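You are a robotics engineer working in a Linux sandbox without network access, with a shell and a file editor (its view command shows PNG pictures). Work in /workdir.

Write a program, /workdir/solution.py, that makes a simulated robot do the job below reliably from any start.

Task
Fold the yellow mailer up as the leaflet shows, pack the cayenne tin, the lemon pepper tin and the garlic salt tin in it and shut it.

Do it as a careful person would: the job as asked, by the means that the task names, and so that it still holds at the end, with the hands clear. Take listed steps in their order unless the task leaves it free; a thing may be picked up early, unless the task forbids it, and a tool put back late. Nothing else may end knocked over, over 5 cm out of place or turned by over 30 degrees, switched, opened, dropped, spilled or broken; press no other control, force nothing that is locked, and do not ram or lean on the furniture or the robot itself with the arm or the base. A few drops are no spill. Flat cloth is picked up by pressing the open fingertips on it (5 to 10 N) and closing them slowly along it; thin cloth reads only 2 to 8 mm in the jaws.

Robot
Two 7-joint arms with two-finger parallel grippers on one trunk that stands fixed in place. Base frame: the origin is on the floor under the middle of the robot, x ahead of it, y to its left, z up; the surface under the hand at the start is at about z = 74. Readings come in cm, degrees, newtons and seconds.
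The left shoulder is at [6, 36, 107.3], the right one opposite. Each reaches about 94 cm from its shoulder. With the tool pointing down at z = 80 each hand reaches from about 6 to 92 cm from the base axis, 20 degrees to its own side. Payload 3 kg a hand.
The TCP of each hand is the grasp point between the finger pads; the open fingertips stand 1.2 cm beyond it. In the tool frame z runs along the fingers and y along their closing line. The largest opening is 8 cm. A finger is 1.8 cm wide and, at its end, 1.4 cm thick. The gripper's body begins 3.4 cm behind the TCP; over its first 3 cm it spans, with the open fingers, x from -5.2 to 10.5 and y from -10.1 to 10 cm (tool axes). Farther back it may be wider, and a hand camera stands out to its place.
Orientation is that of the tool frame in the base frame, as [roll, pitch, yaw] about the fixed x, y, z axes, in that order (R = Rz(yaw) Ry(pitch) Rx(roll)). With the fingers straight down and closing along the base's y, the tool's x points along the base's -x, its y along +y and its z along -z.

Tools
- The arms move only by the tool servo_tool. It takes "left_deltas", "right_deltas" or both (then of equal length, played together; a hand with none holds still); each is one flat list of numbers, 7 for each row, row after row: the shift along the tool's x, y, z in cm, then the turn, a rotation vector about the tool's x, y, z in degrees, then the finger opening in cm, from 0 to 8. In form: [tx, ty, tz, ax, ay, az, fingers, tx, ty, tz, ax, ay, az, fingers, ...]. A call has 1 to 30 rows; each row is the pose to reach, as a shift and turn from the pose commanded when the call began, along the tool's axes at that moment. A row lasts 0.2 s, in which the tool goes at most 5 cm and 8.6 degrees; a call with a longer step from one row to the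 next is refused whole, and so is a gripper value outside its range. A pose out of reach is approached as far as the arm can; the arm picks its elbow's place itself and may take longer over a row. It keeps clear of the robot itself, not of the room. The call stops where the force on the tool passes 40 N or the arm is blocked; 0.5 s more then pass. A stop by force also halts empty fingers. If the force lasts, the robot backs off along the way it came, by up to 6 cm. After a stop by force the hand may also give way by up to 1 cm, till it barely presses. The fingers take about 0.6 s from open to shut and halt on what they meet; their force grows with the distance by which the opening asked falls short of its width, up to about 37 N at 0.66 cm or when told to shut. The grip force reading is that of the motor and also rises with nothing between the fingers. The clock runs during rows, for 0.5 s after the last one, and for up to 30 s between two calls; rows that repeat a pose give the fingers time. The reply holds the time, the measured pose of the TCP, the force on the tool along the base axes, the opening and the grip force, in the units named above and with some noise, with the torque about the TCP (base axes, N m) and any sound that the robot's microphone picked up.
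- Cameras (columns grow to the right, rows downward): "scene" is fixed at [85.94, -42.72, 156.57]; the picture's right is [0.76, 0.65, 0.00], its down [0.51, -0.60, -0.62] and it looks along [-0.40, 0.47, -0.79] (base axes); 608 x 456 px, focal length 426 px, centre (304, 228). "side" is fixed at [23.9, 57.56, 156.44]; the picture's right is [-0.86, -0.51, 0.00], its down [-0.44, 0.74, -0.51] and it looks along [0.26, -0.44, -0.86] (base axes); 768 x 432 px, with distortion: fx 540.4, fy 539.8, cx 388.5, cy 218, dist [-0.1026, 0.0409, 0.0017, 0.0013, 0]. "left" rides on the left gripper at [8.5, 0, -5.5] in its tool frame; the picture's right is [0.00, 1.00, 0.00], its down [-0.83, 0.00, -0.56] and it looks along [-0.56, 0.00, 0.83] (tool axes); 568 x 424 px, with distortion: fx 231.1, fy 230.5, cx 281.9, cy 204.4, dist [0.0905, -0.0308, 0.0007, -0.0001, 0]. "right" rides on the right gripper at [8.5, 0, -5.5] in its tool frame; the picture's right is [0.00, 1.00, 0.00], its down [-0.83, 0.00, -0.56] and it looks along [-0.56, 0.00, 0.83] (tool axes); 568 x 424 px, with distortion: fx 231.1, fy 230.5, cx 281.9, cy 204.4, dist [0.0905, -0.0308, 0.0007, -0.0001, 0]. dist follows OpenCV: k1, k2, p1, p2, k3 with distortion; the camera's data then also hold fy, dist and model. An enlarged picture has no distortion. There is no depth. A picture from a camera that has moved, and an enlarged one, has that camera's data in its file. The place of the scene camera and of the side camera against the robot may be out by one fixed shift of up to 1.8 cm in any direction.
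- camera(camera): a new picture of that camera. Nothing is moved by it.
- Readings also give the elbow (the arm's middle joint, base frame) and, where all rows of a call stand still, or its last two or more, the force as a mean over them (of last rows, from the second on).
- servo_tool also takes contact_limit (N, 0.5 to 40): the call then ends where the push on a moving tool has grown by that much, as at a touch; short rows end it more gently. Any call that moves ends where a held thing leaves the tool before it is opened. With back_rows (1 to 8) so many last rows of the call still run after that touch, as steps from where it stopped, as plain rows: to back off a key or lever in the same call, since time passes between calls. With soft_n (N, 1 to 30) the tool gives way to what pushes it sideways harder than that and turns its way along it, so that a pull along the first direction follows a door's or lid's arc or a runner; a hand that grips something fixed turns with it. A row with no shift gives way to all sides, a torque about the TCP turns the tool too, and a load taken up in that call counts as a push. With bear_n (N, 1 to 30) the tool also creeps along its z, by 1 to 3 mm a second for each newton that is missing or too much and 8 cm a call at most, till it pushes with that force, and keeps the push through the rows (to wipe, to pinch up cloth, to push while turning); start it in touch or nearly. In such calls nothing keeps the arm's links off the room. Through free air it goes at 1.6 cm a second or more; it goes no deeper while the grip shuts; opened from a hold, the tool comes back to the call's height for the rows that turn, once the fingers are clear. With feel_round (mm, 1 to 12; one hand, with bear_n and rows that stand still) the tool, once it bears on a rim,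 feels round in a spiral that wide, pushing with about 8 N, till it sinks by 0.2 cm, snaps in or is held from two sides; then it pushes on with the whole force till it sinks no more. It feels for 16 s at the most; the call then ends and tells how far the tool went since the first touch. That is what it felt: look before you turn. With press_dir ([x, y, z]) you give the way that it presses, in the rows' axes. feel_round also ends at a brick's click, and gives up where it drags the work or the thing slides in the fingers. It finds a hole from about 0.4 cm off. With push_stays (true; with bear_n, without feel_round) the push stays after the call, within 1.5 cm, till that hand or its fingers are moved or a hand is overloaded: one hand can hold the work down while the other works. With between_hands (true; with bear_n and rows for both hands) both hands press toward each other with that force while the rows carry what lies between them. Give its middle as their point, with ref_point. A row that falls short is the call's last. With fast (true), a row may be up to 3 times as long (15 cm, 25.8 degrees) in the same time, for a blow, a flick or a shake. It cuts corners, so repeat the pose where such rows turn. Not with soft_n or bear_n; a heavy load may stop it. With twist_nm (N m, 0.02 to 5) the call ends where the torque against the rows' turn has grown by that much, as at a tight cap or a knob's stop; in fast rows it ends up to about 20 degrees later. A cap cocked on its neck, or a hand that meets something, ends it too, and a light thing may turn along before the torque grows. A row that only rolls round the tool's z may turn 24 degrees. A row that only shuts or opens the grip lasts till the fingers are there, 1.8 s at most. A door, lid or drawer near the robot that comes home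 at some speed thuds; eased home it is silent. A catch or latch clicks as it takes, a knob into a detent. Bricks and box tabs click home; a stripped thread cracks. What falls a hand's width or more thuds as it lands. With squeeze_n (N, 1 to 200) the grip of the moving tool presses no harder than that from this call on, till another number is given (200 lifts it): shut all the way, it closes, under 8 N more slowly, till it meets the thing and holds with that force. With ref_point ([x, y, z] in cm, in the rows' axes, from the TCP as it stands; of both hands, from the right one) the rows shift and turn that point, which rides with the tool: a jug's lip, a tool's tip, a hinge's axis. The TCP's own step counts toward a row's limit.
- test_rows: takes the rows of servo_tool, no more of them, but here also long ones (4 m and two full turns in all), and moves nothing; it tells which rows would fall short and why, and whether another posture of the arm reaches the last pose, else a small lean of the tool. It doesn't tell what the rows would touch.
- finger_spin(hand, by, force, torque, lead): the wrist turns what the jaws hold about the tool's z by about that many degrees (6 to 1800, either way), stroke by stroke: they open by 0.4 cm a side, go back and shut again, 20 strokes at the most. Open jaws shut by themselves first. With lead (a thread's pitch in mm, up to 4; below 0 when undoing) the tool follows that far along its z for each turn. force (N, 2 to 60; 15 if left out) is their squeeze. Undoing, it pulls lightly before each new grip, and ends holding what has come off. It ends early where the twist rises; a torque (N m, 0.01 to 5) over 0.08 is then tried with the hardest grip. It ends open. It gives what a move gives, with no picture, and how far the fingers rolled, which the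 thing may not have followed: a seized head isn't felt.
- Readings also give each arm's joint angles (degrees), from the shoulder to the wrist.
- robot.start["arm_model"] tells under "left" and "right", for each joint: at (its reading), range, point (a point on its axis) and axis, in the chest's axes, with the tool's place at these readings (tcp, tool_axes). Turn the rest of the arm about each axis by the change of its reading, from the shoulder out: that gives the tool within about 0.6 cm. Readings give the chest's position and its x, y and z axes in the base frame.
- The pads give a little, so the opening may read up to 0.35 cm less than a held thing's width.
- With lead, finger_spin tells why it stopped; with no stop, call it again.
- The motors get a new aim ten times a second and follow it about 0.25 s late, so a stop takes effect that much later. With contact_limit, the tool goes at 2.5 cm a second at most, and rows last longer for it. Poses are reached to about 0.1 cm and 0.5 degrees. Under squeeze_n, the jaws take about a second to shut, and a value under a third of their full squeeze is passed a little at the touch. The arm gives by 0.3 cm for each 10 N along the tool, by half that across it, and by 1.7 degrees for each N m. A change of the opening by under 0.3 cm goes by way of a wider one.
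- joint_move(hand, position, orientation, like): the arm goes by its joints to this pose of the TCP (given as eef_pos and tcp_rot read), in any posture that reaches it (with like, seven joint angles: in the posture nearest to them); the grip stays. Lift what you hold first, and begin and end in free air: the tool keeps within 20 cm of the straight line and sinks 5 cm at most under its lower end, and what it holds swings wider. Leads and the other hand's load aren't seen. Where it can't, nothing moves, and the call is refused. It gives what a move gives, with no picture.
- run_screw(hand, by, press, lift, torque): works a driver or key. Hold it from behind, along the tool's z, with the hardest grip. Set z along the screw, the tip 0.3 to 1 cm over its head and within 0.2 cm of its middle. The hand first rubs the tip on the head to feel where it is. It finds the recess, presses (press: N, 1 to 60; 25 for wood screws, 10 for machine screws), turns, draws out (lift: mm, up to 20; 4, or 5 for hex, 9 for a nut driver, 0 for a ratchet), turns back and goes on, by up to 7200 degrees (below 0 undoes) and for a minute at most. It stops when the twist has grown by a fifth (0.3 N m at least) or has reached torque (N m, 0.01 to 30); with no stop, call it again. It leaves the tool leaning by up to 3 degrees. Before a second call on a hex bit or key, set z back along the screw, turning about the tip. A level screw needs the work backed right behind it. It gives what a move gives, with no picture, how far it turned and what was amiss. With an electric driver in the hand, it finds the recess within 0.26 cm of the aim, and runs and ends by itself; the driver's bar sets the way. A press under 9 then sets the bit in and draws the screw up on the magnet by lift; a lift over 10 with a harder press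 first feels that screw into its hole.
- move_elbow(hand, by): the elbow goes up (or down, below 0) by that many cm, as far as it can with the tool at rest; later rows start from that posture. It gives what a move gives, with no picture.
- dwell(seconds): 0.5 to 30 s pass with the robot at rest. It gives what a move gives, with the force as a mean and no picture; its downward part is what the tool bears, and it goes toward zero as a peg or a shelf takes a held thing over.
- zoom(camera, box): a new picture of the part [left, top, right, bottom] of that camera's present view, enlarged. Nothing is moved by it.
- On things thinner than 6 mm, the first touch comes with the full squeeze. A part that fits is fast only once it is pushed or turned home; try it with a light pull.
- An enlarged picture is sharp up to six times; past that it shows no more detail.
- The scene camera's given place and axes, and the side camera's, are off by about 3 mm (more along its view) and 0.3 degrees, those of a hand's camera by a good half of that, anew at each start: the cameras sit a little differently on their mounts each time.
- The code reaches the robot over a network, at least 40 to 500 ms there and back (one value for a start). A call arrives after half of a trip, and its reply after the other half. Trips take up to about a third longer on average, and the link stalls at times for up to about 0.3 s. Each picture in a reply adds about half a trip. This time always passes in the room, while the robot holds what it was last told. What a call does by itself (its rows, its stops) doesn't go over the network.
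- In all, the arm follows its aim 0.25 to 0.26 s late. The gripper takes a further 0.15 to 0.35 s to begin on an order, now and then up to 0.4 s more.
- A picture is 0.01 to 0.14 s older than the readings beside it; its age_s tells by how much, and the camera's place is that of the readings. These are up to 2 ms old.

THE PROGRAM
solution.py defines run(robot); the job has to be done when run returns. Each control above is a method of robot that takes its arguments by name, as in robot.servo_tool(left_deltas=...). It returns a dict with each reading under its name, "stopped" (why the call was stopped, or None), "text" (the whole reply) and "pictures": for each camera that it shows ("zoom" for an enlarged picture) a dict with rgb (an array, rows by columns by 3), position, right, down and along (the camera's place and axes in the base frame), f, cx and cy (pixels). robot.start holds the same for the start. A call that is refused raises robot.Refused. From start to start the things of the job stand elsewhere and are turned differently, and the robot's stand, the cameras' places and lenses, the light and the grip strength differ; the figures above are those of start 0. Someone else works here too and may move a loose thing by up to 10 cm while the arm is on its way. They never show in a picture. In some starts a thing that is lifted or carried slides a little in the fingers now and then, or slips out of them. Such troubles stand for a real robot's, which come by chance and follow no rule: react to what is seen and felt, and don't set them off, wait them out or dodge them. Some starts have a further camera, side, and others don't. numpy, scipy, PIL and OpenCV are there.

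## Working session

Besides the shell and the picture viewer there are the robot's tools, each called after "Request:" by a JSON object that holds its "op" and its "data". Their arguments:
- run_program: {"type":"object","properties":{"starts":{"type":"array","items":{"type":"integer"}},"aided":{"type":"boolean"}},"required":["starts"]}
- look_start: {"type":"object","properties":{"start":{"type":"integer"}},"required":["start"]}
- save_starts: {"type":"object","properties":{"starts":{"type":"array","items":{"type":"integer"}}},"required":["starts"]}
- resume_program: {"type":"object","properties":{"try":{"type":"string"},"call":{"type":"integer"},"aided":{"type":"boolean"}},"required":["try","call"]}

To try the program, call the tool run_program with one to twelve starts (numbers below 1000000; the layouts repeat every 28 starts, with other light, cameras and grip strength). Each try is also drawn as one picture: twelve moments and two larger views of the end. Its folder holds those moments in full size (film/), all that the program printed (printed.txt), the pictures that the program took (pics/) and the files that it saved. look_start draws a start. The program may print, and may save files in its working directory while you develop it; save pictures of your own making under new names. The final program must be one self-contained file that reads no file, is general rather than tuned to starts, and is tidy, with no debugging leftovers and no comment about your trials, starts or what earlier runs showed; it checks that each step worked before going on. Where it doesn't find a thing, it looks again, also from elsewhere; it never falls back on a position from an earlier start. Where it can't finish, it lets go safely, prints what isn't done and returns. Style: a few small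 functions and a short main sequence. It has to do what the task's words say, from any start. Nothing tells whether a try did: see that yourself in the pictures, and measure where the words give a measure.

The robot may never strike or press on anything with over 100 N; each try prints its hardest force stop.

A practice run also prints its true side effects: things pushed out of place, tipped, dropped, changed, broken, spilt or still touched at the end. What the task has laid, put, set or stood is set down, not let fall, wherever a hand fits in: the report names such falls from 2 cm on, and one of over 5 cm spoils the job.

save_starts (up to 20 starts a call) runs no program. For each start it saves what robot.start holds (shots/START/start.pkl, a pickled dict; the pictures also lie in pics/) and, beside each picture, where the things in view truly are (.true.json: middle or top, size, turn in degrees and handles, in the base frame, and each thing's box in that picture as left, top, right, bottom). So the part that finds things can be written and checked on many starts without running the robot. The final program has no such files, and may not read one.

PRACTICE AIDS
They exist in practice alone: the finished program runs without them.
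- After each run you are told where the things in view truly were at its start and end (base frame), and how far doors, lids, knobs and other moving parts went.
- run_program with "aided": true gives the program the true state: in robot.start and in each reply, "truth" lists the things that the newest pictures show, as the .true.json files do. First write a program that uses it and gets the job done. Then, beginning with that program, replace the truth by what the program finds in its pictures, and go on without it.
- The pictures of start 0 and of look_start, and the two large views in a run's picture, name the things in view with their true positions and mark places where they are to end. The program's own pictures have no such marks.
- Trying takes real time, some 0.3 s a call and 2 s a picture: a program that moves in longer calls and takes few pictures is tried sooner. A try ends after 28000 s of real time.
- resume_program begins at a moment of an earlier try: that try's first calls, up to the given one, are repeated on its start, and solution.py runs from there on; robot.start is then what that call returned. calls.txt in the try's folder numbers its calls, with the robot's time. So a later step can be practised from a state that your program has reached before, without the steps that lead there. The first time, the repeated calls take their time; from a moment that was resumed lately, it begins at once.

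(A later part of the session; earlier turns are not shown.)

```bash
cd /workdir && ls && cat mk.sh && cat full.txt && cat src/1_base.py src/2_arm.py
```

```text
__pycache__
c.py
clear.py
dev.py
ed.py
exp.txt
fitgap.py
fk.py
full.txt
gapdata.pkl
geo.py
gp.py
job.tmp
last.sh
lay.py
lib0.py
lib0_old.py
mk.sh
mont.py
ortho.py
pics
rs.py
runs
shots
solution.py
src
start0
summ.py
sv.py
tab.py
tplan.py
tt.py
tv.py
tv2.py
tv3.py
#!/bin/bash
# mk.sh [dev] : src/*.py (+ dev tail + stdin) -> solution.py
cd /workdir; cat src/[0-9]*.py > solution.py
[ "$1" = dev ] && cat dev.py - >> solution.py
python3 -m py_compile solution.py
def job(rig):
    site=mksite(rig); fold_mailer(rig,site)
    for t in TINS: pack_tin(rig,site,*t)
    shut_lid(rig,site); snap(rig); say('DONE',rig.reply['time'])
def run(robot): dev_run(robot,job)
"""Fold the yellow mailer, pack the three tins in it and shut it.

Lengths are in cm and angles in degrees. Most places are given in the mailer's own frame: the
origin is on the table under the middle of its floor, u runs to its right, v towards its lid.
"""
import re

import cv2
import numpy as np
from scipy.optimize import least_squares
from scipy.spatial.transform import Rotation

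X, Y, Z = np.eye(3)
LEFT, RIGHT = -1, 1
NAME = {LEFT: 'left', RIGHT: 'right'}
SHOULDER = {LEFT: np.array([6, 36, 107.3]), RIGHT: np.array([6, -36, 107.3])}
TABLE = 74.0
TIP = 1.2
ROOM = (0, 0, 0)
DOWN = np.diag([1.0, -1.0, -1.0])
BACK_CREASE = np.array([0, 5.15, 0.14])


class Failed(Exception):
    """A step did not work."""


# ---------------------------------------------------------------- geometry

def vec(*parts):
    return np.array(parts, float)


def cos(angle):
    return np.cos(np.radians(angle))


def sin(angle):
    return np.sin(np.radians(angle))


def wrap(angle):
    return (angle + 180) % 360 - 180


def heading(direction):
    return np.degrees(np.arctan2(direction[1], direction[0]))


def ray(outward, elevation):
    """The level direction `outward`, raised by `elevation`."""
    return cos(elevation) * outward + sin(elevation) * Z


def turned(axis, angle):
    return Rotation.from_rotvec(np.radians(angle) * axis).as_matrix()


def tilted(axes, toward, angle):
    return turned(vec(-sin(toward), cos(toward), 0), angle) @ axes


def hand(camera, lean=0):
    """Tool axes with the fingers down and the camera at that heading, leaning to the camera."""
    return tilted(turned(Z, camera) @ DOWN, camera, lean)


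def twist_and_swing(axes):
    """Split tool axes into the camera's heading and the lean as a rotation vector."""
    axis = np.cross(-Z, axes[:, 2])
    size = np.linalg.norm(axis)
    swing = axis * np.arctan2(size, -axes[2, 2]) / max(size, 1e-9)
    return heading(Rotation.from_rotvec(-swing).apply(axes[:, 0])), swing


def placed(pose, points):
    """Points of a thing that stands on the table at pose (x, y, yaw), in the base frame."""
    return np.asarray(points, float) @ turned(Z, pose[2]).T + [pose[0], pose[1], TABLE]


def seen_from(pose, points):
    return (np.asarray(points, float) - [pose[0], pose[1], TABLE]) @ turned(Z, pose[2])


def grid(xs, ys, height):
    x, y = np.meshgrid(np.arange(*xs, 0.5), np.arange(*ys, 0.5))
    return np.stack([x, y, 0 * x + height], -1)


def apart(pose, other):
    """About how far the mailer's walls move from one pose to the other."""
    return np.hypot(*(pose - other)[:2]) + abs(wrap(pose[2] - other[2])) / 5


def corner(axes, normal):
    """From the shut fingertips' corner that meets a face with this normal to their middle."""
    return sum(np.clip(4 * axes[:, i] @ normal, -1, 1) * half * axes[:, i]
               for i, half in ((0, 0.9), (1, 1.4)))


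# ---------------------------------------------------------------- arms

def to(tip=None, axes=None, opening=None):
    """A waypoint for the middle of the fingertips; what is left out stays as it is."""
    return tip, axes, opening


class Arm:
    """One arm. `aim` is its commanded (fingertips, tool axes, opening) in the base frame."""

    def __init__(self, rig, side):
        self.rig, self.side, self.name = rig, side, NAME[side]
        self.fix = np.zeros(6)
        self.push = None
        self.aim = (*self.measured(), float(np.clip(self.width, 0, 8)))
        self.doubt = 0.2

    def read(self, what):
        return np.array(self.rig.reply[f'{self.name}_{what}'], float)

    def measured(self):
        axes = Rotation.from_euler('xyz', self.read('tcp_rot'), degrees=True).as_matrix()
        return self.read('eef_pos') + TIP * axes[:, 2], axes

    @property
    def width(self):
        return float(self.read('grip_width'))

    @property
    def tip(self):
        return seen_from(self.rig.pose, self.measured()[0])

    @property
    def force(self):
        return self.read('force') @ turned(Z, self.rig.pose[2])

    @property
    def aimed(self):
        """The commanded fingertips and axes in the mailer's frame."""
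        return seen_from(self.rig.pose, self.aim[0]), turned(Z, -self.rig.pose[2]) @ self.aim[1]

    def resync(self, doubt, loaded=False):
        """Take the aim from the readings; under a load the arm has given way from it."""
        tip, axes = self.measured()
        give = axes @ (self.read('force') @ axes * [0.015, 0.015, 0.03])
        self.aim, self.doubt = (tip - loaded * give, axes, self.aim[2]), doubt

    def settle(self, scatter):
        """In free air, blend the readings into the aim, as far as their scatter and its doubt allow."""
        tip, axes = self.measured()
        if np.linalg.norm(self.read('force')) < 1.5 and tip[2] > TABLE + 0.8:
            share = self.doubt / (self.doubt + scatter)
            self.doubt *= 1 - share
            error = Rotation.from_matrix(axes @ self.aim[1].T).as_rotvec()
            self.aim = (self.aim[0] + share * (tip - self.aim[0]),
                        Rotation.from_rotvec(share * error).as_matrix() @ self.aim[1], self.aim[2])

    def in_room(self, path, frame):
        goals = [self.aim]
        for tip, axes, opening in path:
            goals.append((goals[-1][0] if tip is None else placed(frame, tip),
                          goals[-1][1] if axes is None else turned(Z, frame[2]) @ axes,
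                          goals[-1][2] if opening is None else opening))
        return goals[1:]

    def twist_by(self, start, end, tip):
        """The turn from one camera heading to another that keeps the wrist off its stops."""
        change = wrap(end - start)
        if abs(change) < 50:
            return change
        now, axes = self.measured()
        ahead = (wrap(start - twist_and_swing(axes)[0])
                 - heading(tip - SHOULDER[self.side]) + heading(now - SHOULDER[self.side]))
        wrist = self.read('joint angles')[6]
        return min((change, change - 360, change + 360),
                   key=lambda turn: abs(wrist - self.side * (ahead + turn) + 45))

    def leg(self, start, goal, step, turn):
        """How many rows it takes from `start` to `goal`, and the aim at each share of the way."""
        (twist, swing), (end_twist, end_swing) = twist_and_swing(start[1]), twist_and_swing(goal[1])
        shift, change, lean = goal[0] - start[0], self.twist_by(twist, end_twist, goal[0]), end_swing - swing
        rows = max(np.linalg.norm(shift) / step, (np.degrees(np.linalg.norm(lean)) + abs(change)) / turn)
        return rows, lambda share: (
            start[0] + share * shift,
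            Rotation.from_rotvec(swing + share * lean).as_matrix() @ hand(twist + share * change), goal[2])

    def deltas(self, rows):
        tip, axes, _ = self.aim
        return [float(number) for row_tip, row_axes, opening in rows for number in (
            *(row_tip - TIP * row_axes[:, 2] - tip + TIP * axes[:, 2]) @ axes,
            *Rotation.from_matrix(axes.T @ row_axes).as_rotvec(degrees=True), opening)]

    def go(self, *path, **options):
        return self.rig.move({self: path}, **options)

    def shift(self, by, **options):
        return self.go(to(self.aimed[0] + by), **options)

    def back_out(self, distance, **options):
        self.shift(-distance * self.aimed[1][:, 2], step=2, **options)

    def grip(self, opening, **options):
        self.go(to(opening=opening), hold=4, **options)
        return self.width

    def press(self, newtons):
        """Press straight down, and keep on pressing while the other hand works."""
        for _ in range(4):
            if self.go(to(), hold=7, bear_n=newtons, push_stays=True, press_dir=(-self.aim[1][2]).tolist()):
                self.push = newtons
                return
        raise Failed(f'the {self.name} hand could not hold the mailer down')

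    def mind_elbow(self):
        """Draw the elbow up and in if it has swung out to the side, where a wall may be."""
        tip, axes = self.measured()
        wrist, elbow = tip - 22 * axes[:, 2] - SHOULDER[self.side], self.read('elbow') - SHOULDER[self.side]
        outward = self.side * sin(heading(wrist) - heading(elbow)) * np.hypot(*elbow[:2])
        if outward > 4 and self.side * elbow[1] < 10:
            self.rig.reply = self.rig.robot.move_elbow(hand=self.name, by=15)

    def stand_square(self, tip):
        """Go by the joints to this place over the table, fingers down, with the arm untwisted."""
        place = placed(ROOM, tip) + TIP * Z
        toward = float(heading(place - SHOULDER[self.side]))
        self.rig.reply = self.rig.robot.joint_move(hand=self.name, position=place.tolist(), orientation=[180, 0, 180],
                                                   like=[toward, -15, 0, 145, 0, 55, toward])
        self.resync(2)

    def view(self, colour='yellow'):
        """A new picture from this hand, with its own fingers blanked out."""
        tip, axes = self.measured()
        finger = np.array([(x, self.width / 2 + y, z) for x in (-1.2, 1.1)
                           for y, z in ((-0.1, 0.1), (1.6, 0.1), (0, -5.5), (3.5, -5.5))])
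        picture = self.rig.robot.camera(camera=self.name)['pictures'][self.name]
        return View(picture, self.fix, colour, [tip + finger * [1, side, 1] @ axes.T for side in NAME])


class Rig:
    """Both arms, the last readings, and the mailer's pose (x, y, yaw) as last seen."""

    def __init__(self, robot):
        self.robot, self.reply, self.pose = robot, robot.start, vec(*ROOM)
        self.clicks = 0
        self.arms = {side: Arm(self, side) for side in NAME}
        self.left, self.right = self.arms.values()

    def dwell(self, seconds):
        self.reply = self.robot.dwell(seconds=seconds)

    def move(self, paths, step=4.0, turn=8.0, hold=0, frame=None, carrying=False, **options):
        """Play the arms' paths together, at most `step` cm and `turn` degrees to a row.

        Returns False if a touch or jolt ended a move by feel, or if a carried thing was lost.
        """
        frame = self.pose if frame is None else frame
        goals = {arm: arm.in_room(list(path) + [to()] * hold, frame) for arm, path in paths.items()}
        for arm in paths:
            arm.push = None
        for _ in range(5):
            rows = rows_through(goals, step, turn)
            stop, played = self.play(rows, step, options)
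            if not stop:
                return True
            lost, overloaded = 'held thing left' in stop, 'passed its limit' in stop
            holders = [arm for arm in self.arms.values() if arm.push and overloaded]
            jolted = any(f'({arm.name} hand)' in self.reply['text'] for arm in holders)
            for arm in holders:
                arm.press(arm.push)
            feeling = 'bear_n' in options or 'contact_limit' in options
            if 'as much as was asked' in stop or lost and carrying or feeling and (lost or overloaded):
                return False
            if not lost and not jolted:
                break
            goals = {arm: rows[arm][played:] for arm in rows}
        raise Failed(f'a move was stopped: {stop}')

    def play(self, rows, step, options):
        """Send the rows; the right arm's long ones go a few at a time, with an eye on its elbow.

        Returns why they were stopped, if they were, and how many were played.
        """
        wary = self.right in rows and step >= 4 and 'bear_n' not in options
        count, size = len(next(iter(rows.values()))), 6 if wary else 30
        for first in range(0, count, size):
            if wary:
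                self.right.mind_elbow()
            batch = {arm: rows[arm][first:first + size] for arm in rows}
            self.reply = self.robot.servo_tool(
                **{f'{arm.name}_deltas': arm.deltas(batch[arm]) for arm in batch}, **options)
            text = self.reply['text']
            self.clicks += 'click' in text
            for arm in batch:
                arm.aim = batch[arm][-1]
            if self.reply['stopped'] or 'short by' in text:
                for arm in self.arms.values():
                    arm.resync(0.5)
                row = re.search(r'stopped in row (\d+)', text)
                return self.reply['stopped'] or 'out of reach', first + max(int(row[1]) - 2 if row else 0, 0)
            for arm in batch:
                if 'bear_n' in options:
                    arm.resync(5, loaded='push_stays' not in options)
                else:
                    arm.settle(1 + step)
        return None, count


def rows_through(goals, step, turn):
    """Rows for each arm that lead through its goals, with the arms in step."""
    rows = {arm: [arm.aim] for arm in goals}
    for together in zip(*goals.values()):
        legs = {arm: arm.leg(rows[arm][-1], goal, step, turn) for arm, goal in zip(goals, together)}
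        count = max(1, *(int(np.ceil(needed - 1e-6)) for needed, _ in legs.values()))
        for arm, (_, aim_at) in legs.items():
            rows[arm] += [aim_at((i + 1) / count) for i in range(count)]
    return {arm: rows[arm][1:] for arm in rows}
```

```bash
cd /workdir && cat src/3_see.py
```

```text
# ---------------------------------------------------------------- pictures

COLOURS = {
    'yellow': lambda r, g, b: 0.53 * np.minimum(g, r) - b,
    'red': lambda r, g, b: 0.6 * r - np.maximum(g, b),
    'green': lambda r, g, b: 0.84 * g - np.maximum(r, b),
    'blue': lambda r, g, b: 0.8 * b - np.maximum(r, g),
    'teal': lambda r, g, b: 0.8 * np.minimum(g, b) - r,
    'pale': lambda r, g, b: b - 0.8 * np.maximum(r, g),
    'wood': lambda r, g, b: np.minimum(0.88 * g - b, g - 0.68 * r) - 3,
}


class View:
    """One picture, looked at for one colour; `fix` corrects how the camera sits on its mount."""

    def __init__(self, picture, fix, colour, hidden=()):
        self.picture, self.fix, self.hidden = picture, fix, hidden
        channels = cv2.split(cv2.GaussianBlur(picture['rgb'].astype(np.float32), (0, 0), 0.8) + 4)
        self.contrast = COLOURS[colour](*channels)
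        self.likeness = np.clip(10 * self.contrast / np.max(channels, 0), -1, 1)
        for corners in hidden:
            cv2.fillConvexPoly(self.likeness, cv2.convexHull(self.pixels(corners).astype(np.int32)), 0)

    def for_colour(self, colour):
        return View(self.picture, self.fix, colour, self.hidden)

    def camera(self):
        axes = np.array([self.picture[name] for name in ('right', 'down', 'along')]).T
        return (self.picture['position'] + axes @ self.fix[:3],
                axes @ Rotation.from_rotvec(self.fix[3:], degrees=True).as_matrix())

    def pixels(self, points):
        place, axes = self.camera()
        x, y, depth = np.moveaxis((points - place) @ axes, -1, 0)
        x, y = (np.clip(c / np.maximum(depth, 0.1), -2, 2) for c in (x, y))
        k1, k2, p1, p2, k3 = self.picture.get('dist', np.zeros(5))
        r2 = x * x + y * y
        gain = 1 + np.polyval([k3, k2, k1, 0], np.minimum(r2, 2.5))
        x, y = (x * gain + 2 * p1 * x * y + p2 * (r2 + 2 * x * x),
                y * gain + 2 * p2 * x * y + p1 * (r2 + 2 * y * y))
        c = self.picture
        return np.stack([c['cx'] + c['f'] * x, c['cy'] + c.get('fy', c['f']) * y], -1) - 0.5

    def at(self, points):
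        """How like the colour the picture is at a table of points, from -1 to 1."""
        return sample(self.likeness, self.pixels(points))


def sample(image, pixels):
    """The image's values at a table of pixel places; zero outside it."""
    return cv2.remap(image, pixels.astype(np.float32), None, cv2.INTER_LINEAR)


def edges(*lines):
    """Samples (point, direction, way inward) along lines given as (from, to, way inward)."""
    rows = []
    for start, end, inward in lines:
        start, end, inward = vec(*start), vec(*end), vec(*inward)
        length = np.linalg.norm(end - start)
        count = int(length / 0.5)
        rows += [(start + (end - start) * (i + 0.5) / count, (end - start) / length,
                  inward / np.linalg.norm(inward)) for i in range(count)]
    return np.array(rows)


def flat_edges(*corners, height=0.14):
    """Level edges through corners that are given anticlockwise."""
    return edges(*[((*a, height), (*b, height), (a[1] - b[1], b[0] - a[0], 0))
                   for a, b in zip(corners, corners[1:])])


def on_side(side, samples):
    return samples * [side, 1, 1]


def both_sides(*samples):
    return np.concatenate([on_side(side, s) for side in NAME for s in samples])


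def search(view, model, guess, reach, turn, spacing):
    """The pose on a grid round `guess` at which the model's edges best frame the colour."""
    points, _, inward = np.moveaxis(model[::max(1, len(model) // 120)], 1, 0)
    steps = np.arange(-reach, reach + 0.01, spacing)
    shifts = np.stack(np.meshgrid(steps, steps, [0]), -1).reshape(-1, 1, 3)
    best = (-np.inf, guess)
    for yaw in guess[2] + np.arange(-turn, turn + 0.01, 4 * spacing):
        inner, outer = (view.at(placed((*guess[:2], yaw), points + way * inward) + shifts)
                        for way in (spacing + 0.2, -spacing - 0.2))
        score = (inner - outer).mean(1)
        k = score.argmax()
        if score[k] > best[0]:
            best = (score[k], vec(*guess[:2] + shifts[k, 0, :2], yaw))
    return best[1]


def match(view, model, pose, reach):
    """Find the colour's rim near each model sample: (points, pixels, pixel normals per cm)."""
    points, along, inward = np.moveaxis(model, 1, 0)
    at, ahead, inner = (view.pixels(placed(pose, points + 0.1 * way)) for way in (0, along, inward))
    normal = (ahead - at) @ [[0, 1], [-1, 0]]
    normal /= np.linalg.norm(normal, axis=1, keepdims=True) + 1e-9
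    normal *= np.sign(((at - inner) * normal).sum(1, keepdims=True))
    scale = view.picture['f'] / np.linalg.norm(placed(pose, points) - view.camera()[0], axis=1)
    steps = np.arange(-24, 24.01, 0.25)
    lines = at[:, None] + steps[:, None] * normal[:, None]
    likeness, contrast = sample(view.likeness, lines), sample(view.contrast, lines)
    fall = np.roll(contrast, 4, 1) - np.roll(contrast, -4, 1)
    rim = (np.roll(likeness, 12, 1) > 0.3) & (np.roll(likeness, -12, 1) < -0.3)
    fall *= rim & (np.abs(steps) < np.minimum(reach * scale + 1, 20)[:, None])
    found = fall.max(1) > 4
    pixels = at + steps[fall.argmax(1), None] * normal
    return points[found], pixels[found], (normal / scale[:, None])[found]


def misses(view, pose, points, pixels, normals):
    return ((view.pixels(placed(pose, points)) - pixels) * normals).sum(1)


def refine(view, model, pose):
    """The best pose near this one, and how many samples hold it in its weakest direction."""
    for reach in (0.8, 0.5, 0.3):
        matches = match(view, model, pose, reach)
        if len(matches[0]) < 12:
            return pose, 0
        fit = least_squares(lambda p: misses(view, p, *matches), pose, loss='cauchy', f_scale=reach / 4)
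        pose = fit.x
    good = [part[np.abs(fit.fun) < 0.15] for part in matches]
    radius = min(np.hypot(*model[:, 0, :2].T).mean(), 10)
    slopes = np.array([misses(view, pose + nudge, *good) - misses(view, pose, *good)
                       for nudge in np.diag([0.1, 0.1, 6 / radius])]) * 10
    return pose, np.linalg.eigvalsh(slopes @ slopes.T)[0]


def locate(view, model, guess, reach=12, turn=32, least=6):
    """The model's pose in this view, or None if it is not seen well enough."""
    pose, firmness = refine(view, model, guess)
    if firmness < 3 * least:
        rough = search(view, model, guess, reach, turn, 1 if reach < 15 else 2)
        other = refine(view, model, search(view, model, rough, 2, 6, 0.5))
        pose, firmness = max((pose, firmness), other, key=lambda fit: fit[1])
    return vec(*pose[:2], wrap(pose[2])) if firmness >= least else None


SIDE_WALL = np.concatenate([flat_edges((14.5, -5.25), (15.7, -5.25)), flat_edges((15.7, 5.25), (14.5, 5.25)),
                            flat_edges((16.5, -4.85), (22.15, -4.6), (22.15, -1.1)),
                            flat_edges((22.15, 1.1), (22.15, 4.6), (16.5, 4.85))])
FRONT_WALL = np.concatenate([flat_edges((1.3, -11.05), (9.5, -11.05)),
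                             flat_edges((9.6, -10.8), (11.8, -10.7), (14.25, -9.25), (14.25, -5.6))])
LID = np.concatenate([flat_edges((14.25, 5.6), (14.25, 9.25), (11.8, 10.7)),
                      flat_edges((10.5, 12), (12.3, 13.5), (13.7, 15.3), (13.7, 18.6), (8.72, 20.4)),
                      flat_edges((8.3, 21.1), (8.3, 24.3)), flat_edges((6.3, 26.3), (0, 26.3))])
BLANK = both_sides(SIDE_WALL, FRONT_WALL, LID)
FRONT_FOOT = edges(((0, -5.27, 0.05), (9.5, -5.27, 0.05), (0, 1, 1)))
HEM = edges(((9.94, -5.2, 0.05), (9.94, 5.2, 0.05), (-1, 0, 1)), ((9.85, -5.2, 6.02), (9.85, 5.2, 6.02), (-1, 0, -1)),
            ((9.96, -5.25, 0.3), (9.96, -5.25, 6), (-1, 1, 0)), ((9.96, 5.25, 0.3), (9.96, 5.25, 6), (-1, -1, 0)))
BACK_UP = both_sides(SIDE_WALL, FRONT_WALL)
BOTH_UP = both_sides(SIDE_WALL, FRONT_FOOT)
ONE_HEM = np.concatenate([both_sides(FRONT_FOOT), on_side(LEFT, HEM), on_side(RIGHT, SIDE_WALL)])
BOX = both_sides(FRONT_FOOT, HEM)
LEAFLET = flat_edges((0, 20.5), (0, -20.5))
FRONT_NOTCH = np.array([(14.25, -5.2), (1, 0), (0, -1)])
BACK_NOTCHES = np.array([[(14.25, 5.2), (1, 0), (0, 1)], [(8.3, 20.55), (1, 0), (0.34, 0.94)]])
NOTCH_PAIRS = [(FRONT_NOTCH * [side, 1], notch * [-side, 1])[::order]
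               for notch in BACK_NOTCHES for side in NAME for order in (1, -1)]
```

```bash
cd /workdir && cat src/4_flat.py src/5_fold.py
```

```text
# ---------------------------------------------------------------- the flat blank

def look(arm, model):
    """Find the mailer with this hand's camera, from higher up if need be."""
    rig = arm.rig
    for rise in (0, 6, 8):
        if rise:
            arm.shift(rise * Z)
        pose = locate(arm.view(), model, rig.pose)
        if pose is not None:
            moved, rig.pose = apart(pose, rig.pose), pose
            return moved
    raise Failed('the mailer is not to be seen')


def overlook(rig):
    """Hold both hands high, and find the flat blank anywhere in front of them."""
    for x, y in ((42, 22), (40, 10), (48, 32)):
        rig.move({rig.left: [to((x, y, 37), hand(180), 8)], rig.right: [to((44, -24, 30), hand(180), 8)]},
                 frame=ROOM)
        view = rig.left.view()
        pose = locate(view, BLANK, vec(52, 18, 0), reach=24, turn=180, least=15)
        if pose is not None:
            rig.pose = pose
            return view
    raise Failed('the flat mailer is not to be seen')


class Site:
    """What is round the mailer, and from that the places to work at."""

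    def __init__(self, rig):
        view = overlook(rig)
        x, y = np.meshgrid(np.arange(15.0, 95), np.arange(-45.0, 60))
        table = placed(ROOM, np.stack([x, y, 0 * x], -1))
        off_table = view.for_colour('wood').at(table)[y[:, 0] > 0].mean(0) < -0.3
        self.edge = x[0][off_table & (x[0] < rig.pose[0] - 5)].max(initial=25)
        foot = search(view.for_colour('pale'), LEAFLET, vec(rig.pose[0] + 24, 22, 0), 18, 24, 1)
        leaflet = placed(foot, LEAFLET[:, 0])
        teal = np.max([v.at(table + 0.8 * Z) for v in (view.for_colour('teal'), rig.right.view('teal'))], 0)
        board = table[(cv2.blur(teal, (2, 2)) > 0.7) & (x > self.edge) & (y < rig.pose[1])]
        self.things = np.concatenate([leaflet, board])
        self.far = leaflet[(leaflet[:, 1] > 8) & (leaflet[:, 1] < 40), 0].min(initial=foot[0])
        self.side = max(22, board[:, 1].max(initial=-9) + 23)
        self.lid_left = vec(min(max(self.edge + 12, 50), self.far - 26), self.side, -18)

    def lid_away(self, y):
        return vec(max(min(50, self.far - 19), self.edge + 9), self.side + y, -90)


def notch_tip(pose, notch, play):
    """Where the shut fingertips sit in a notch of the blank's outline, `play` off its two edges."""
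    point, normals = notch[0], notch[1:]
    axes = turned(Z, -pose[2]) @ hand(180)
    offsets = [np.abs(normal @ axes[:2, :2]) @ [0.9, 1.4] + play for normal in normals]
    return placed(pose, (*point + np.linalg.solve(normals, offsets), 0)) - TABLE * Z


def notches_free(site, pose, notches):
    tips = {side: notch_tip(pose, notch, 0.5) for side, notch in zip(NAME, notches)}
    return tips[LEFT][1] > tips[RIGHT][1] + 16 and all(
        31 < np.hypot(*(tip - SHOULDER[side])[:2]) < 78.5 and tip[0] > site.edge - 4
        and np.hypot(*(site.things - tip).T[:2]).min() > 3.5 for side, tip in tips.items())


def way_to(pose, goal):
    """Poses that first slide the blank to where it can turn freely, then turn it there."""
    pivot = 4 * Y
    start, end = placed(pose, pivot), placed(goal, pivot)
    change = wrap(goal[2] - pose[2])
    slide = [(place, pose[2]) for place in np.linspace(start, end, 2 + int(np.linalg.norm(end - start) / 2))]
    spin = [(end, pose[2] + part) for part in np.linspace(0, change, 2 + int(abs(change) / 6))[1:]]
    return [vec(*(place - turned(Z, yaw) @ pivot)[:2], yaw) for place, yaw in slide + spin]


def slide_blank(rig, site):
    """Set a fingertip of each hand in opposite notches, and lead the blank as far as they can."""
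    way = way_to(rig.pose, site.lid_left)
    free = lambda pair: next((i for i, p in enumerate(way) if not notches_free(site, p, pair)), len(way))
    pair = max(NOTCH_PAIRS, key=free)
    way = way[:free(pair)]
    if len(way) < 2:
        raise Failed('there is no room to take hold of the flat mailer')

    def go(stations, **options):
        return rig.move({arm: [to(notch_tip(pose, notch, play) + height * Z, hand(180), 0)
                               for pose, play, height in stations]
                         for arm, notch in zip(rig.arms.values(), pair)}, frame=ROOM, **options)

    go([(way[0], 0.9, 16), (way[0], 0.9, 1.5)])
    if go([(way[0], 0.9, 0.17)], step=0.2, hold=1, contact_limit=6):
        go([(pose, 0.25, 0.17) for pose in way] + [(way[-1], 0.5, 0.17)], step=0.6, contact_limit=12)
    rig.move({arm: [to(arm.tip + 10 * Z)] for arm in rig.arms.values()})


def bring_lid_left(rig, site):
    for _ in range(14):
        off = rig.pose - site.lid_left
        if np.hypot(*off[:2]) < 1.8 and abs(off[2]) < 7:
            return
        slide_blank(rig, site)
        overlook(rig)
    raise Failed('the flat mailer would not go to its place')


def calibrate(rig):
    """Look at the flat blank from three sides with both hands, and work out how the cameras sit."""
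    sightings = []
    for left, right in ((to((-6, 14, 22), hand(190)), to((-4, -13, 19), hand(190))),
                        (to((2, 17, 19), hand(30)), to((2, -12, 22), hand(-10))),
                        (to((0, 24, 17), hand(90)), to((-1, -7, 15), hand(-93, 10)))):
        rig.move({rig.left: [left], rig.right: [right]})
        for k, arm in enumerate(rig.arms.values()):
            view = arm.view()
            pose = locate(view, BLANK, rig.pose)
            if pose is None or apart(pose, rig.pose) > 1.5:
                return False
            sightings.append((k, view, match(view, BLANK, pose, 0.4)))

    def errors(unknowns):
        for k, view, _ in sightings:
            view.fix = unknowns[3:].reshape(2, 6)[k]
        return np.concatenate([misses(view, unknowns[:3], *matches) for _, view, matches in sightings]
                              + [0.5 * unknowns[3:]])

    best = least_squares(errors, np.r_[rig.pose, np.zeros(12)], loss='soft_l1', f_scale=0.1).x
    rig.pose, rig.left.fix, rig.right.fix = np.split(best, [3, 9])
    return True


# ---------------------------------------------------------------- holding the mailer

def wall_grip(side, rock=0, lean=90, wall=None):
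    """The grip on the front wall, with the mailer rocked back on its back crease by `rock`."""
    crease = BACK_CREASE + 10.3 * ray(-Y, rock) + 6.5 * side * X
    return to(crease + 3.7 * ray(-Y, lean if wall is None else wall),
              tilted(hand(90 - 90 * side, 24), -90, 90 - lean))


def hem_grip(side):
    return to(vec(9.48 * side, -2, 3.8), hand(-90, 25))


def perch(arm):
    """Wait beside the mailer, with a view of its front and of this side."""
    arm.go(to((15 * arm.side, -8, 17), hand(-90 + 55 * arm.side), 8))


def pinch(arm, grip, opening, approach=7):
    """Come in along the fingers and shut them; tell whether there is card between them."""
    tip, axes, _ = grip
    arm.go(to(tip - approach * axes[:, 2], axes, opening))
    return arm.go(to(tip), step=2) and 0.12 < arm.grip(0) < 1.4


def let_go(arm):
    arm.go(to(arm.aimed[0] + 0.05 * Z, opening=3), hold=3)
    arm.back_out(7)


def take_hold(arm, grip, model):
    """Take the mailer in this grip and press it to the table; the other hand lets go of it."""
    other = arm.rig.arms[-arm.side]
    for _ in range(3):
        if pinch(arm, grip, 3.5):
            if other.push:
                let_go(other)
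                perch(other)
            arm.press(8)
            return
        let_go(arm)
        perch(arm)
        look(arm, model)
    raise Failed('the mailer could not be taken hold of')


def carry(holder, goal):
    """Slide the held mailer over the table to the pose `goal`."""
    rig = holder.rig
    tip, axes = holder.aimed
    change = vec(*(goal - rig.pose)[:2], wrap(goal[2] - rig.pose[2]))
    poses = [rig.pose + share * change for share in np.linspace(0, 1, 3 + int(abs(change[2]) / 6))]
    holder.go(*[to(placed(pose, tip) + (0.1 - TABLE) * Z, turned(Z, pose[2]) @ axes) for pose in poses],
              frame=ROOM, step=2)
    rig.pose = goal
    holder.press(8)


def bring(holder, goal, grip, model):
    """Carry the mailer to `goal` and see that it is there, still held as it should be."""
    other = holder.rig.arms[-holder.side]
    for _ in range(4):
        carry(holder, goal)
        perch(other)
        look(other, model)
        if holder.width < 0.12 or np.linalg.norm(holder.tip - grip[0]) > 1.2:
            let_go(holder)
            look(other, model)
            take_hold(holder, grip, model)
        if apart(holder.rig.pose, goal) < 2:
            return
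    raise Failed('the mailer would not come along')


# ---------------------------------------------------------------- back and front walls

def poke(crease, outward, angle, radius, lean):
    """The fingertips against the outside of a panel that stands at this angle."""
    normal, axes = ray(outward, angle - 90), hand(heading(outward), lean)
    return to(crease + radius * ray(outward, angle) + 0.14 * normal + corner(axes, normal), axes)


def prop(crease, outward, angle, radius, lean, depth):
    """The fingers' side under a panel's free edge, with their tips `depth` past that edge."""
    axes = hand(heading(outward), lean)
    edge = crease + radius * ray(outward, angle) + 0.14 * ray(outward, angle - 90)
    return to(edge + 0.9 * axes[:, 0] + depth * axes[:, 2], axes)


def pin_blank(rig):
    """Press the blank's floor down with the right hand; tell whether it lay where it was seen."""
    rig.move({rig.left: [to((0, 27.8, 12), hand(90), 4)], rig.right: [to((-1, -2, 12), hand(-93, 24), 6)]})
    if look(rig.left, BLANK) > 1:
        return False
    rig.right.go(to((-1, -2, 1.3)))
    rig.right.press(13)
    return look(rig.left, BLANK) < 1


def curl_lid(arm):
    """Lift the tuck flap's edge by friction, so that it keeps a gap for a finger."""
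    def rim(angle):
        radius = 21.15 - 0.015 * angle - 0.0016 * max(angle - 16, 0) ** 2
        return radius * ray(Y, angle) + 0.14 * ray(Y, angle - 90)

    arm.go(to((0, 27.8, 0.8)))
    arm.go(to((0, 27.5, 0.03)), step=0.2)
    for _ in range(12):
        arm.shift(-0.07 * Y, hold=1)
        if arm.force[1] > 5:
            break
    start = arm.aimed[0] - rim(0)
    arm.go(*[to(start + rim(angle)) for angle in np.linspace(0, 31, 9)[1:]], hold=8)
    arm.go(to(arm.aimed[0] + 2.5 * Y), to((0, 28.5, 5), hand(90, 20)), to((0, 28.5, 0.6)),
           to((0, 27.1, 0.6)), step=2)


def crease_back(arm):
    """Raise the lid from under its edge, then bend the back wall well past upright."""
    def under_lid(wall, lid, radius, lean):
        return poke(BACK_CREASE + 5.91 * ray(Y, wall), Y, wall + lid, radius, lean)

    arm.go(*[prop(BACK_CREASE, Y, angle, 21.35, lean, depth) for angle, lean, depth in (
        (7, 27, 1.4), (10, 35, 2), (15, 42, 2.3), (22, 48, 2.3), (30, 50, 2.3), (45, 50, 2.3))],
           *[under_lid(wall, 28, 12.5, 50) for wall in (35, 55, 80)], under_lid(72, 24, 8, 45),
           to((0, 12, 7)), to((0, 11, 4.2), hand(90, 42)), step=1.5)
    arm.go(*[poke(BACK_CREASE, Y, *place) for place in (
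        (72, 5.2, 42), (90, 5.4, 44), (105, 5.3, 44), (122, 5.1, 42), (138, 4.7, 38), (149, 4.4, 35))], step=0.7)
    for _ in range(8):
        if heading((arm.tip - BACK_CREASE)[1:]) > 142.3 or np.linalg.norm(arm.force) > 22:
            break
        arm.shift(-0.2 * ray(Y, 70), hold=1)
    arm.rig.dwell(6)
    resisted = np.linalg.norm(arm.force) > 2.5
    arm.go(*[poke(BACK_CREASE, Y, angle, 4.6, lean) for angle, lean in (
        (140, 35), (130, 38), (110, 43), (90, 43), (70, 42))],
           to((0, 20, 6)), to((0, 24, 24), hand(90, 10), 0), step=2)
    return resisted


def fold_back_wall(rig, site):
    for _ in range(5):
        bring_lid_left(rig, site)
        done = calibrate(rig) and pin_blank(rig)
        if done:
            curl_lid(rig.left)
            done = crease_back(rig.left)
        rig.right.go(to(rig.right.tip + Z), to((-1, -14, 12), hand(-93, 15)), step=2)
        if done:
            return
        overlook(rig)
    raise Failed('the back wall would not fold')


def fold_front_wall(rig):
    """Rock the mailer back by its lid, take the raised front wall and bend it down on its crease."""
    left, right = rig.left, rig.right

    def lid(angle, radius, lean):
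        return to(BACK_CREASE + radius * ray(Y, angle), tilted(hand(180), 90, lean))

    for _ in range(4):
        look(right, BACK_UP)
        tip, axes, _ = lid(62, 18.6, 40)
        left.go(to(tip - 7 * axes[:, 2], axes, 8))
        if look(right, BACK_UP) > 1:
            continue
        left.go(to(tip), to(opening=3.5), hold=2)
        left.go(lid(52, 18.6, 42), lid(40, 18.6, 44), lid(26, 18.8, 44), lid(12, 19.3, 42), step=1)
        held = pinch(right, wall_grip(RIGHT, 38, 58, wall=38), 8, approach=8)
        if not held:
            let_go(right)
            right.go(to((-1, -14, 12), hand(-93, 15)))
        left.go(to(opening=8), to(left.aimed[0] + [0, 4, 4]), to((0, 30, 22), hand(180)))
        if held:
            right.go(*[wall_grip(RIGHT, rock, lean) for rock, lean in (
                (32, 58), (22, 62), (12, 68), (4, 75), (0, 82), (0, 90), (0, 98))], step=0.7, turn=3, hold=8)
            right.go(wall_grip(RIGHT), turn=2)
            return
    raise Failed('the front wall would not fold')


# ---------------------------------------------------------------- ears and side walls

def ear_point(side, end, angle, axes):
    """The fingertips on the outside of the ear at the front (-1) or back (1) end."""
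    wall, radius, height = (90, 3.3, 3.2) if end < 0 else (
        84, np.interp(angle, [50, 110], [3.9, 2.9]), np.interp(angle, [30, 90], [3.0, 2.6]))
    up, inward = ray(end * Y, wall), ray(end * Y, wall + 90)
    normal = side * sin(angle) * X - cos(angle) * inward
    point = (vec(9.5 * side, 5.15 * end, 0.14) + radius * (side * cos(angle) * X + sin(angle) * inward)
             + 0.14 * normal + corner(axes, normal))
    return point + up * (height - point[2]) / up[2]


def fold_ears(arm):
    side = arm.side
    for end, most, lean, roll, gap in ((-1, 144, 20, 0, 0.9), (1, 150, 29, 8, 1.9 if side == LEFT else 1.6)):
        axes = tilted(hand(-90 + 45 * side, lean), 90 - 45 * side, roll)
        start = ear_point(side, end, 0, axes) + end * gap * Y
        beside = start + 4 * side * X
        arm.go(to(beside + 8 * Z * (end < 0), axes, 0), to(beside), to(start))
        arm.go(*[to(ear_point(side, end, angle, axes)) for angle in np.linspace(0, most, 16)], step=1, hold=2)
        arm.go(*[to(ear_point(side, end, angle, axes)) for angle in range(most, 60, -20)],
               to((17 * side, 0, 3.2)), step=1)


def stand_back_wall(arm):
    """Press on the folded back ear's slanted corner, which draws the back wall upright."""
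    def over(wall):
        return BACK_CREASE + vec(10.2 * arm.side, -0.9, 0) + 4.75 * ray(Y, wall) + 3.55 * ray(Y, wall + 90)

    arm.go(to((17 * arm.side, 1, 8)), to(over(68) + 1.2 * Z, hand(-90), 0))
    arm.go(*[to(over(wall)) for wall in (76, 82, 89)], step=0.3, hold=2)
    arm.shift(vec(0, -0.7, 2), step=1)


def raise_side(arm):
    """Tip the mailer so that a finger gets under this side wall, push it up, and see that it rose."""
    rig, outward = arm.rig, arm.side * X
    holder, crease = rig.arms[-arm.side], vec(9.82 * arm.side, -2, 0.14)
    tip, axes = holder.aimed

    def tipped(angle):
        roll = turned(Y, -arm.side * angle)
        return to(roll @ (tip + 14.3 * outward) - 14.3 * outward + 0.2 * Z, roll @ axes)

    arm.go(to(vec(0, -2.5, 8) + 27 * outward, hand(heading(outward), 32), 0))
    rig.move({holder: [tipped(13)], arm: [to(vec(0, -2, 5.2) + 26 * outward)]}, turn=3)
    arm.shift(-5 * outward, step=1)
    rig.move({holder: [tipped(0)], arm: [prop(crease, outward, 36, 12.25, 35, 2)]}, turn=2)
    holder.press(9)
    arm.go(prop(crease, outward, 45, 12.2, 48, 2.2),
           *[poke(crease, outward, angle, 11, 45) for angle in (45, 55, 68)], step=1)
    return arm.view().at(placed(rig.pose, on_side(arm.side, grid((14.5, 17), (-4, 4), 0.3)))).mean() < 0.3


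def roll_hem(arm):
    """Open the fingers astride the raised wall, and roll its inner half over the ears."""
    outward = arm.side * X

    def astride(point, normal, lean, opening, share=1):
        axes = tilted(hand(heading(outward) - 90 * share * arm.side), heading(outward), lean)
        across = ray(outward, -lean)
        offset = (opening / 2 + 0.7 + 0.7 * np.clip(4 * across @ normal, -1, 1)) * across
        return to(point + (offset if opening else corner(axes, normal)), axes, opening)

    def on_inner(angle):
        normal = ray(outward, angle)
        return (vec(0, -1, 6.06) + 9.82 * outward + 0.68 * ray(outward, 90 + angle / 2)
                + 4.1 * ray(outward, 90 + angle) + 0.14 * normal), normal

    def pinched(angle):
        point, normal = on_inner(angle)
        lean = 0.28 * (180 - angle)
        return astride(point, normal, lean, (10 - point @ outward) / cos(lean))

    normal = ray(outward, -20)
    point = vec(0, -1, 0.14) + 9.82 * outward + 10.8 * ray(outward, 70) + 0.14 * normal
    arm.go(*[astride(point, normal, lean, 0, share) for share, lean in ((0.33, 40), (0.66, 35), (1, 30))])
    arm.go(*[astride(point, normal, 30, opening) for opening in (1.5, 3, 4.5, 6)], step=0.4)
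    arm.go(*[astride(*on_inner(angle), lean, opening) for angle, lean, opening in (
        (-10, 30, 6), (0, 30, 6), (20, 30, 6), (40, 30, 6), (60, 30, 5.6), (75, 28, 5.6), (90, 25, 5.6))], step=1)
    arm.go(*[pinched(angle) for angle in (105, 120, 135, 148)], step=0.4)


def latch_hem(arm):
    """Bear on the rolled wall with the palm, work it down, and pinch its tab into the slot."""
    def at(u, z, opening=None):
        return to((u * arm.side, -1, z), hand(-90), opening)

    clicks = arm.rig.clicks
    for _ in range(3):
        arm.go(at(8.45, 2.3, 3.1), step=0.3, hold=2)
        arm.go(to(), hold=10, bear_n=25)
        for _ in range(9):
            if arm.tip[2] < 1.62:
                break
            arm.go(*[to(opening=opening) for opening in 4 * (4.5, 4.5, 4.5, 3.1, 3.1, 3.1)], bear_n=25)
        arm.go(at(8.5, 2.2, 3.1))
        arm.go(at(9.1, 2.25, 1.9), at(9.5, 2.35, 0), step=0.2, hold=4, squeeze_n=200)
        arm.go(to(), hold=3, squeeze_n=10)
        arm.go(to(), hold=24, bear_n=25)
        arm.go(at(9.5, 2.1))
        latched = arm.width < 1.2 and arm.rig.clicks > clicks
        arm.grip(2.5, squeeze_n=200)
        if latched:
            arm.go(at(9.5, 9), step=1)
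            return
    raise Failed(f'the {arm.name} inner wall did not latch')


def fold_side(arm, model):
    for _ in range(3):
        fold_ears(arm)
        if arm.side == LEFT:
            stand_back_wall(arm)
        if raise_side(arm):
            roll_hem(arm)
            latch_hem(arm)
            return
        arm.back_out(6)
        perch(arm)
        look(arm, model)
    raise Failed(f'the {arm.name} side wall would not rise')


# ---------------------------------------------------------------- the lid's flaps

def on_lid(back, u, along, off):
    """A point `along` the open lid and `off` its inside, with the lid `back` from upright."""
    return BACK_CREASE + 5.91 * ray(Y, 84) + u * X + along * ray(Y, 90 - back) + off * ray(Y, 180 - back)


def fold_wing(arm, back):
    """Sweep the wing over onto the lid, and push on till the lid leans far back."""
    def at(u, along, off, back=back):
        return to(on_lid(back, u * arm.side, along, off), hand(-90 + 70 * arm.side, 40), 0)

    arm.go(at(19, 5, 2), at(17.5, 4.2, -2), at(14.2, 4.2, -2))
    arm.go(at(13.5, 4.2, 1), at(12.3, 4.3, 3.5), at(10, 4.5, 5), at(7.5, 4.5, 4.4), at(6, 4.5, 2.2),
           at(5.5, 4.5, 1.3), step=0.8)
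    for pushed in (45, 53, 60, 66, 72):
        arm.go(at(5.5, 4.5, 1.3, pushed), step=0.4)
        if np.linalg.norm(arm.force) > 10:
            break
    arm.go(at(6, 4.5, 2.6, pushed - 6), at(7.5, 4.5, 4.4, 50), at(12, 5, 5, 45), at(17, 6, 5), step=1.2)


def fold_tuck(arm):
    def at(back, tuck):
        return to(on_lid(back, 4.5 * arm.side, 9.96 + 2.4 * cos(tuck), 2.4 * sin(tuck)),
                  tilted(hand(90 - 90 * arm.side), 90, back - tuck))

    arm.go(to((16 * arm.side, 8, 24)))
    for back in (42, 32, 52):
        if pinch(arm, to(at(back, 0)[0], at(back, 25)[1]), 7, approach=5):
            arm.go(at(50, 45), at(58, 70), at(62, 95), step=0.8, turn=5, hold=3)
            arm.go(at(54, 72), at(45, 55), turn=5)
            arm.grip(4)
            arm.back_out(6)
            return
        let_go(arm)
    raise Failed('the tuck flap could not be taken hold of')


def fetch_box(rig, site):
    """Take the box by its right wall and bring it to where it is packed."""
    take_hold(rig.right, hem_grip(RIGHT), BOX)
    bring(rig.right, site.lid_away(0), hem_grip(RIGHT), BOX)


def fold_mailer(rig, site):
    left, right = rig.left, rig.right
    fold_back_wall(rig, site)
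    fold_front_wall(rig)
    bring(right, site.lid_away(2), wall_grip(RIGHT), BOTH_UP)
    fold_side(left, BOTH_UP)
    left.go(to((-14, -5, 12)))
    take_hold(left, wall_grip(LEFT), ONE_HEM)
    bring(left, site.lid_away(7), wall_grip(LEFT), ONE_HEM)
    fold_side(right, ONE_HEM)
    fold_wing(right, 37)
    fetch_box(rig, site)
    fold_wing(left, 42)
    fold_tuck(left)
    let_go(right)
```

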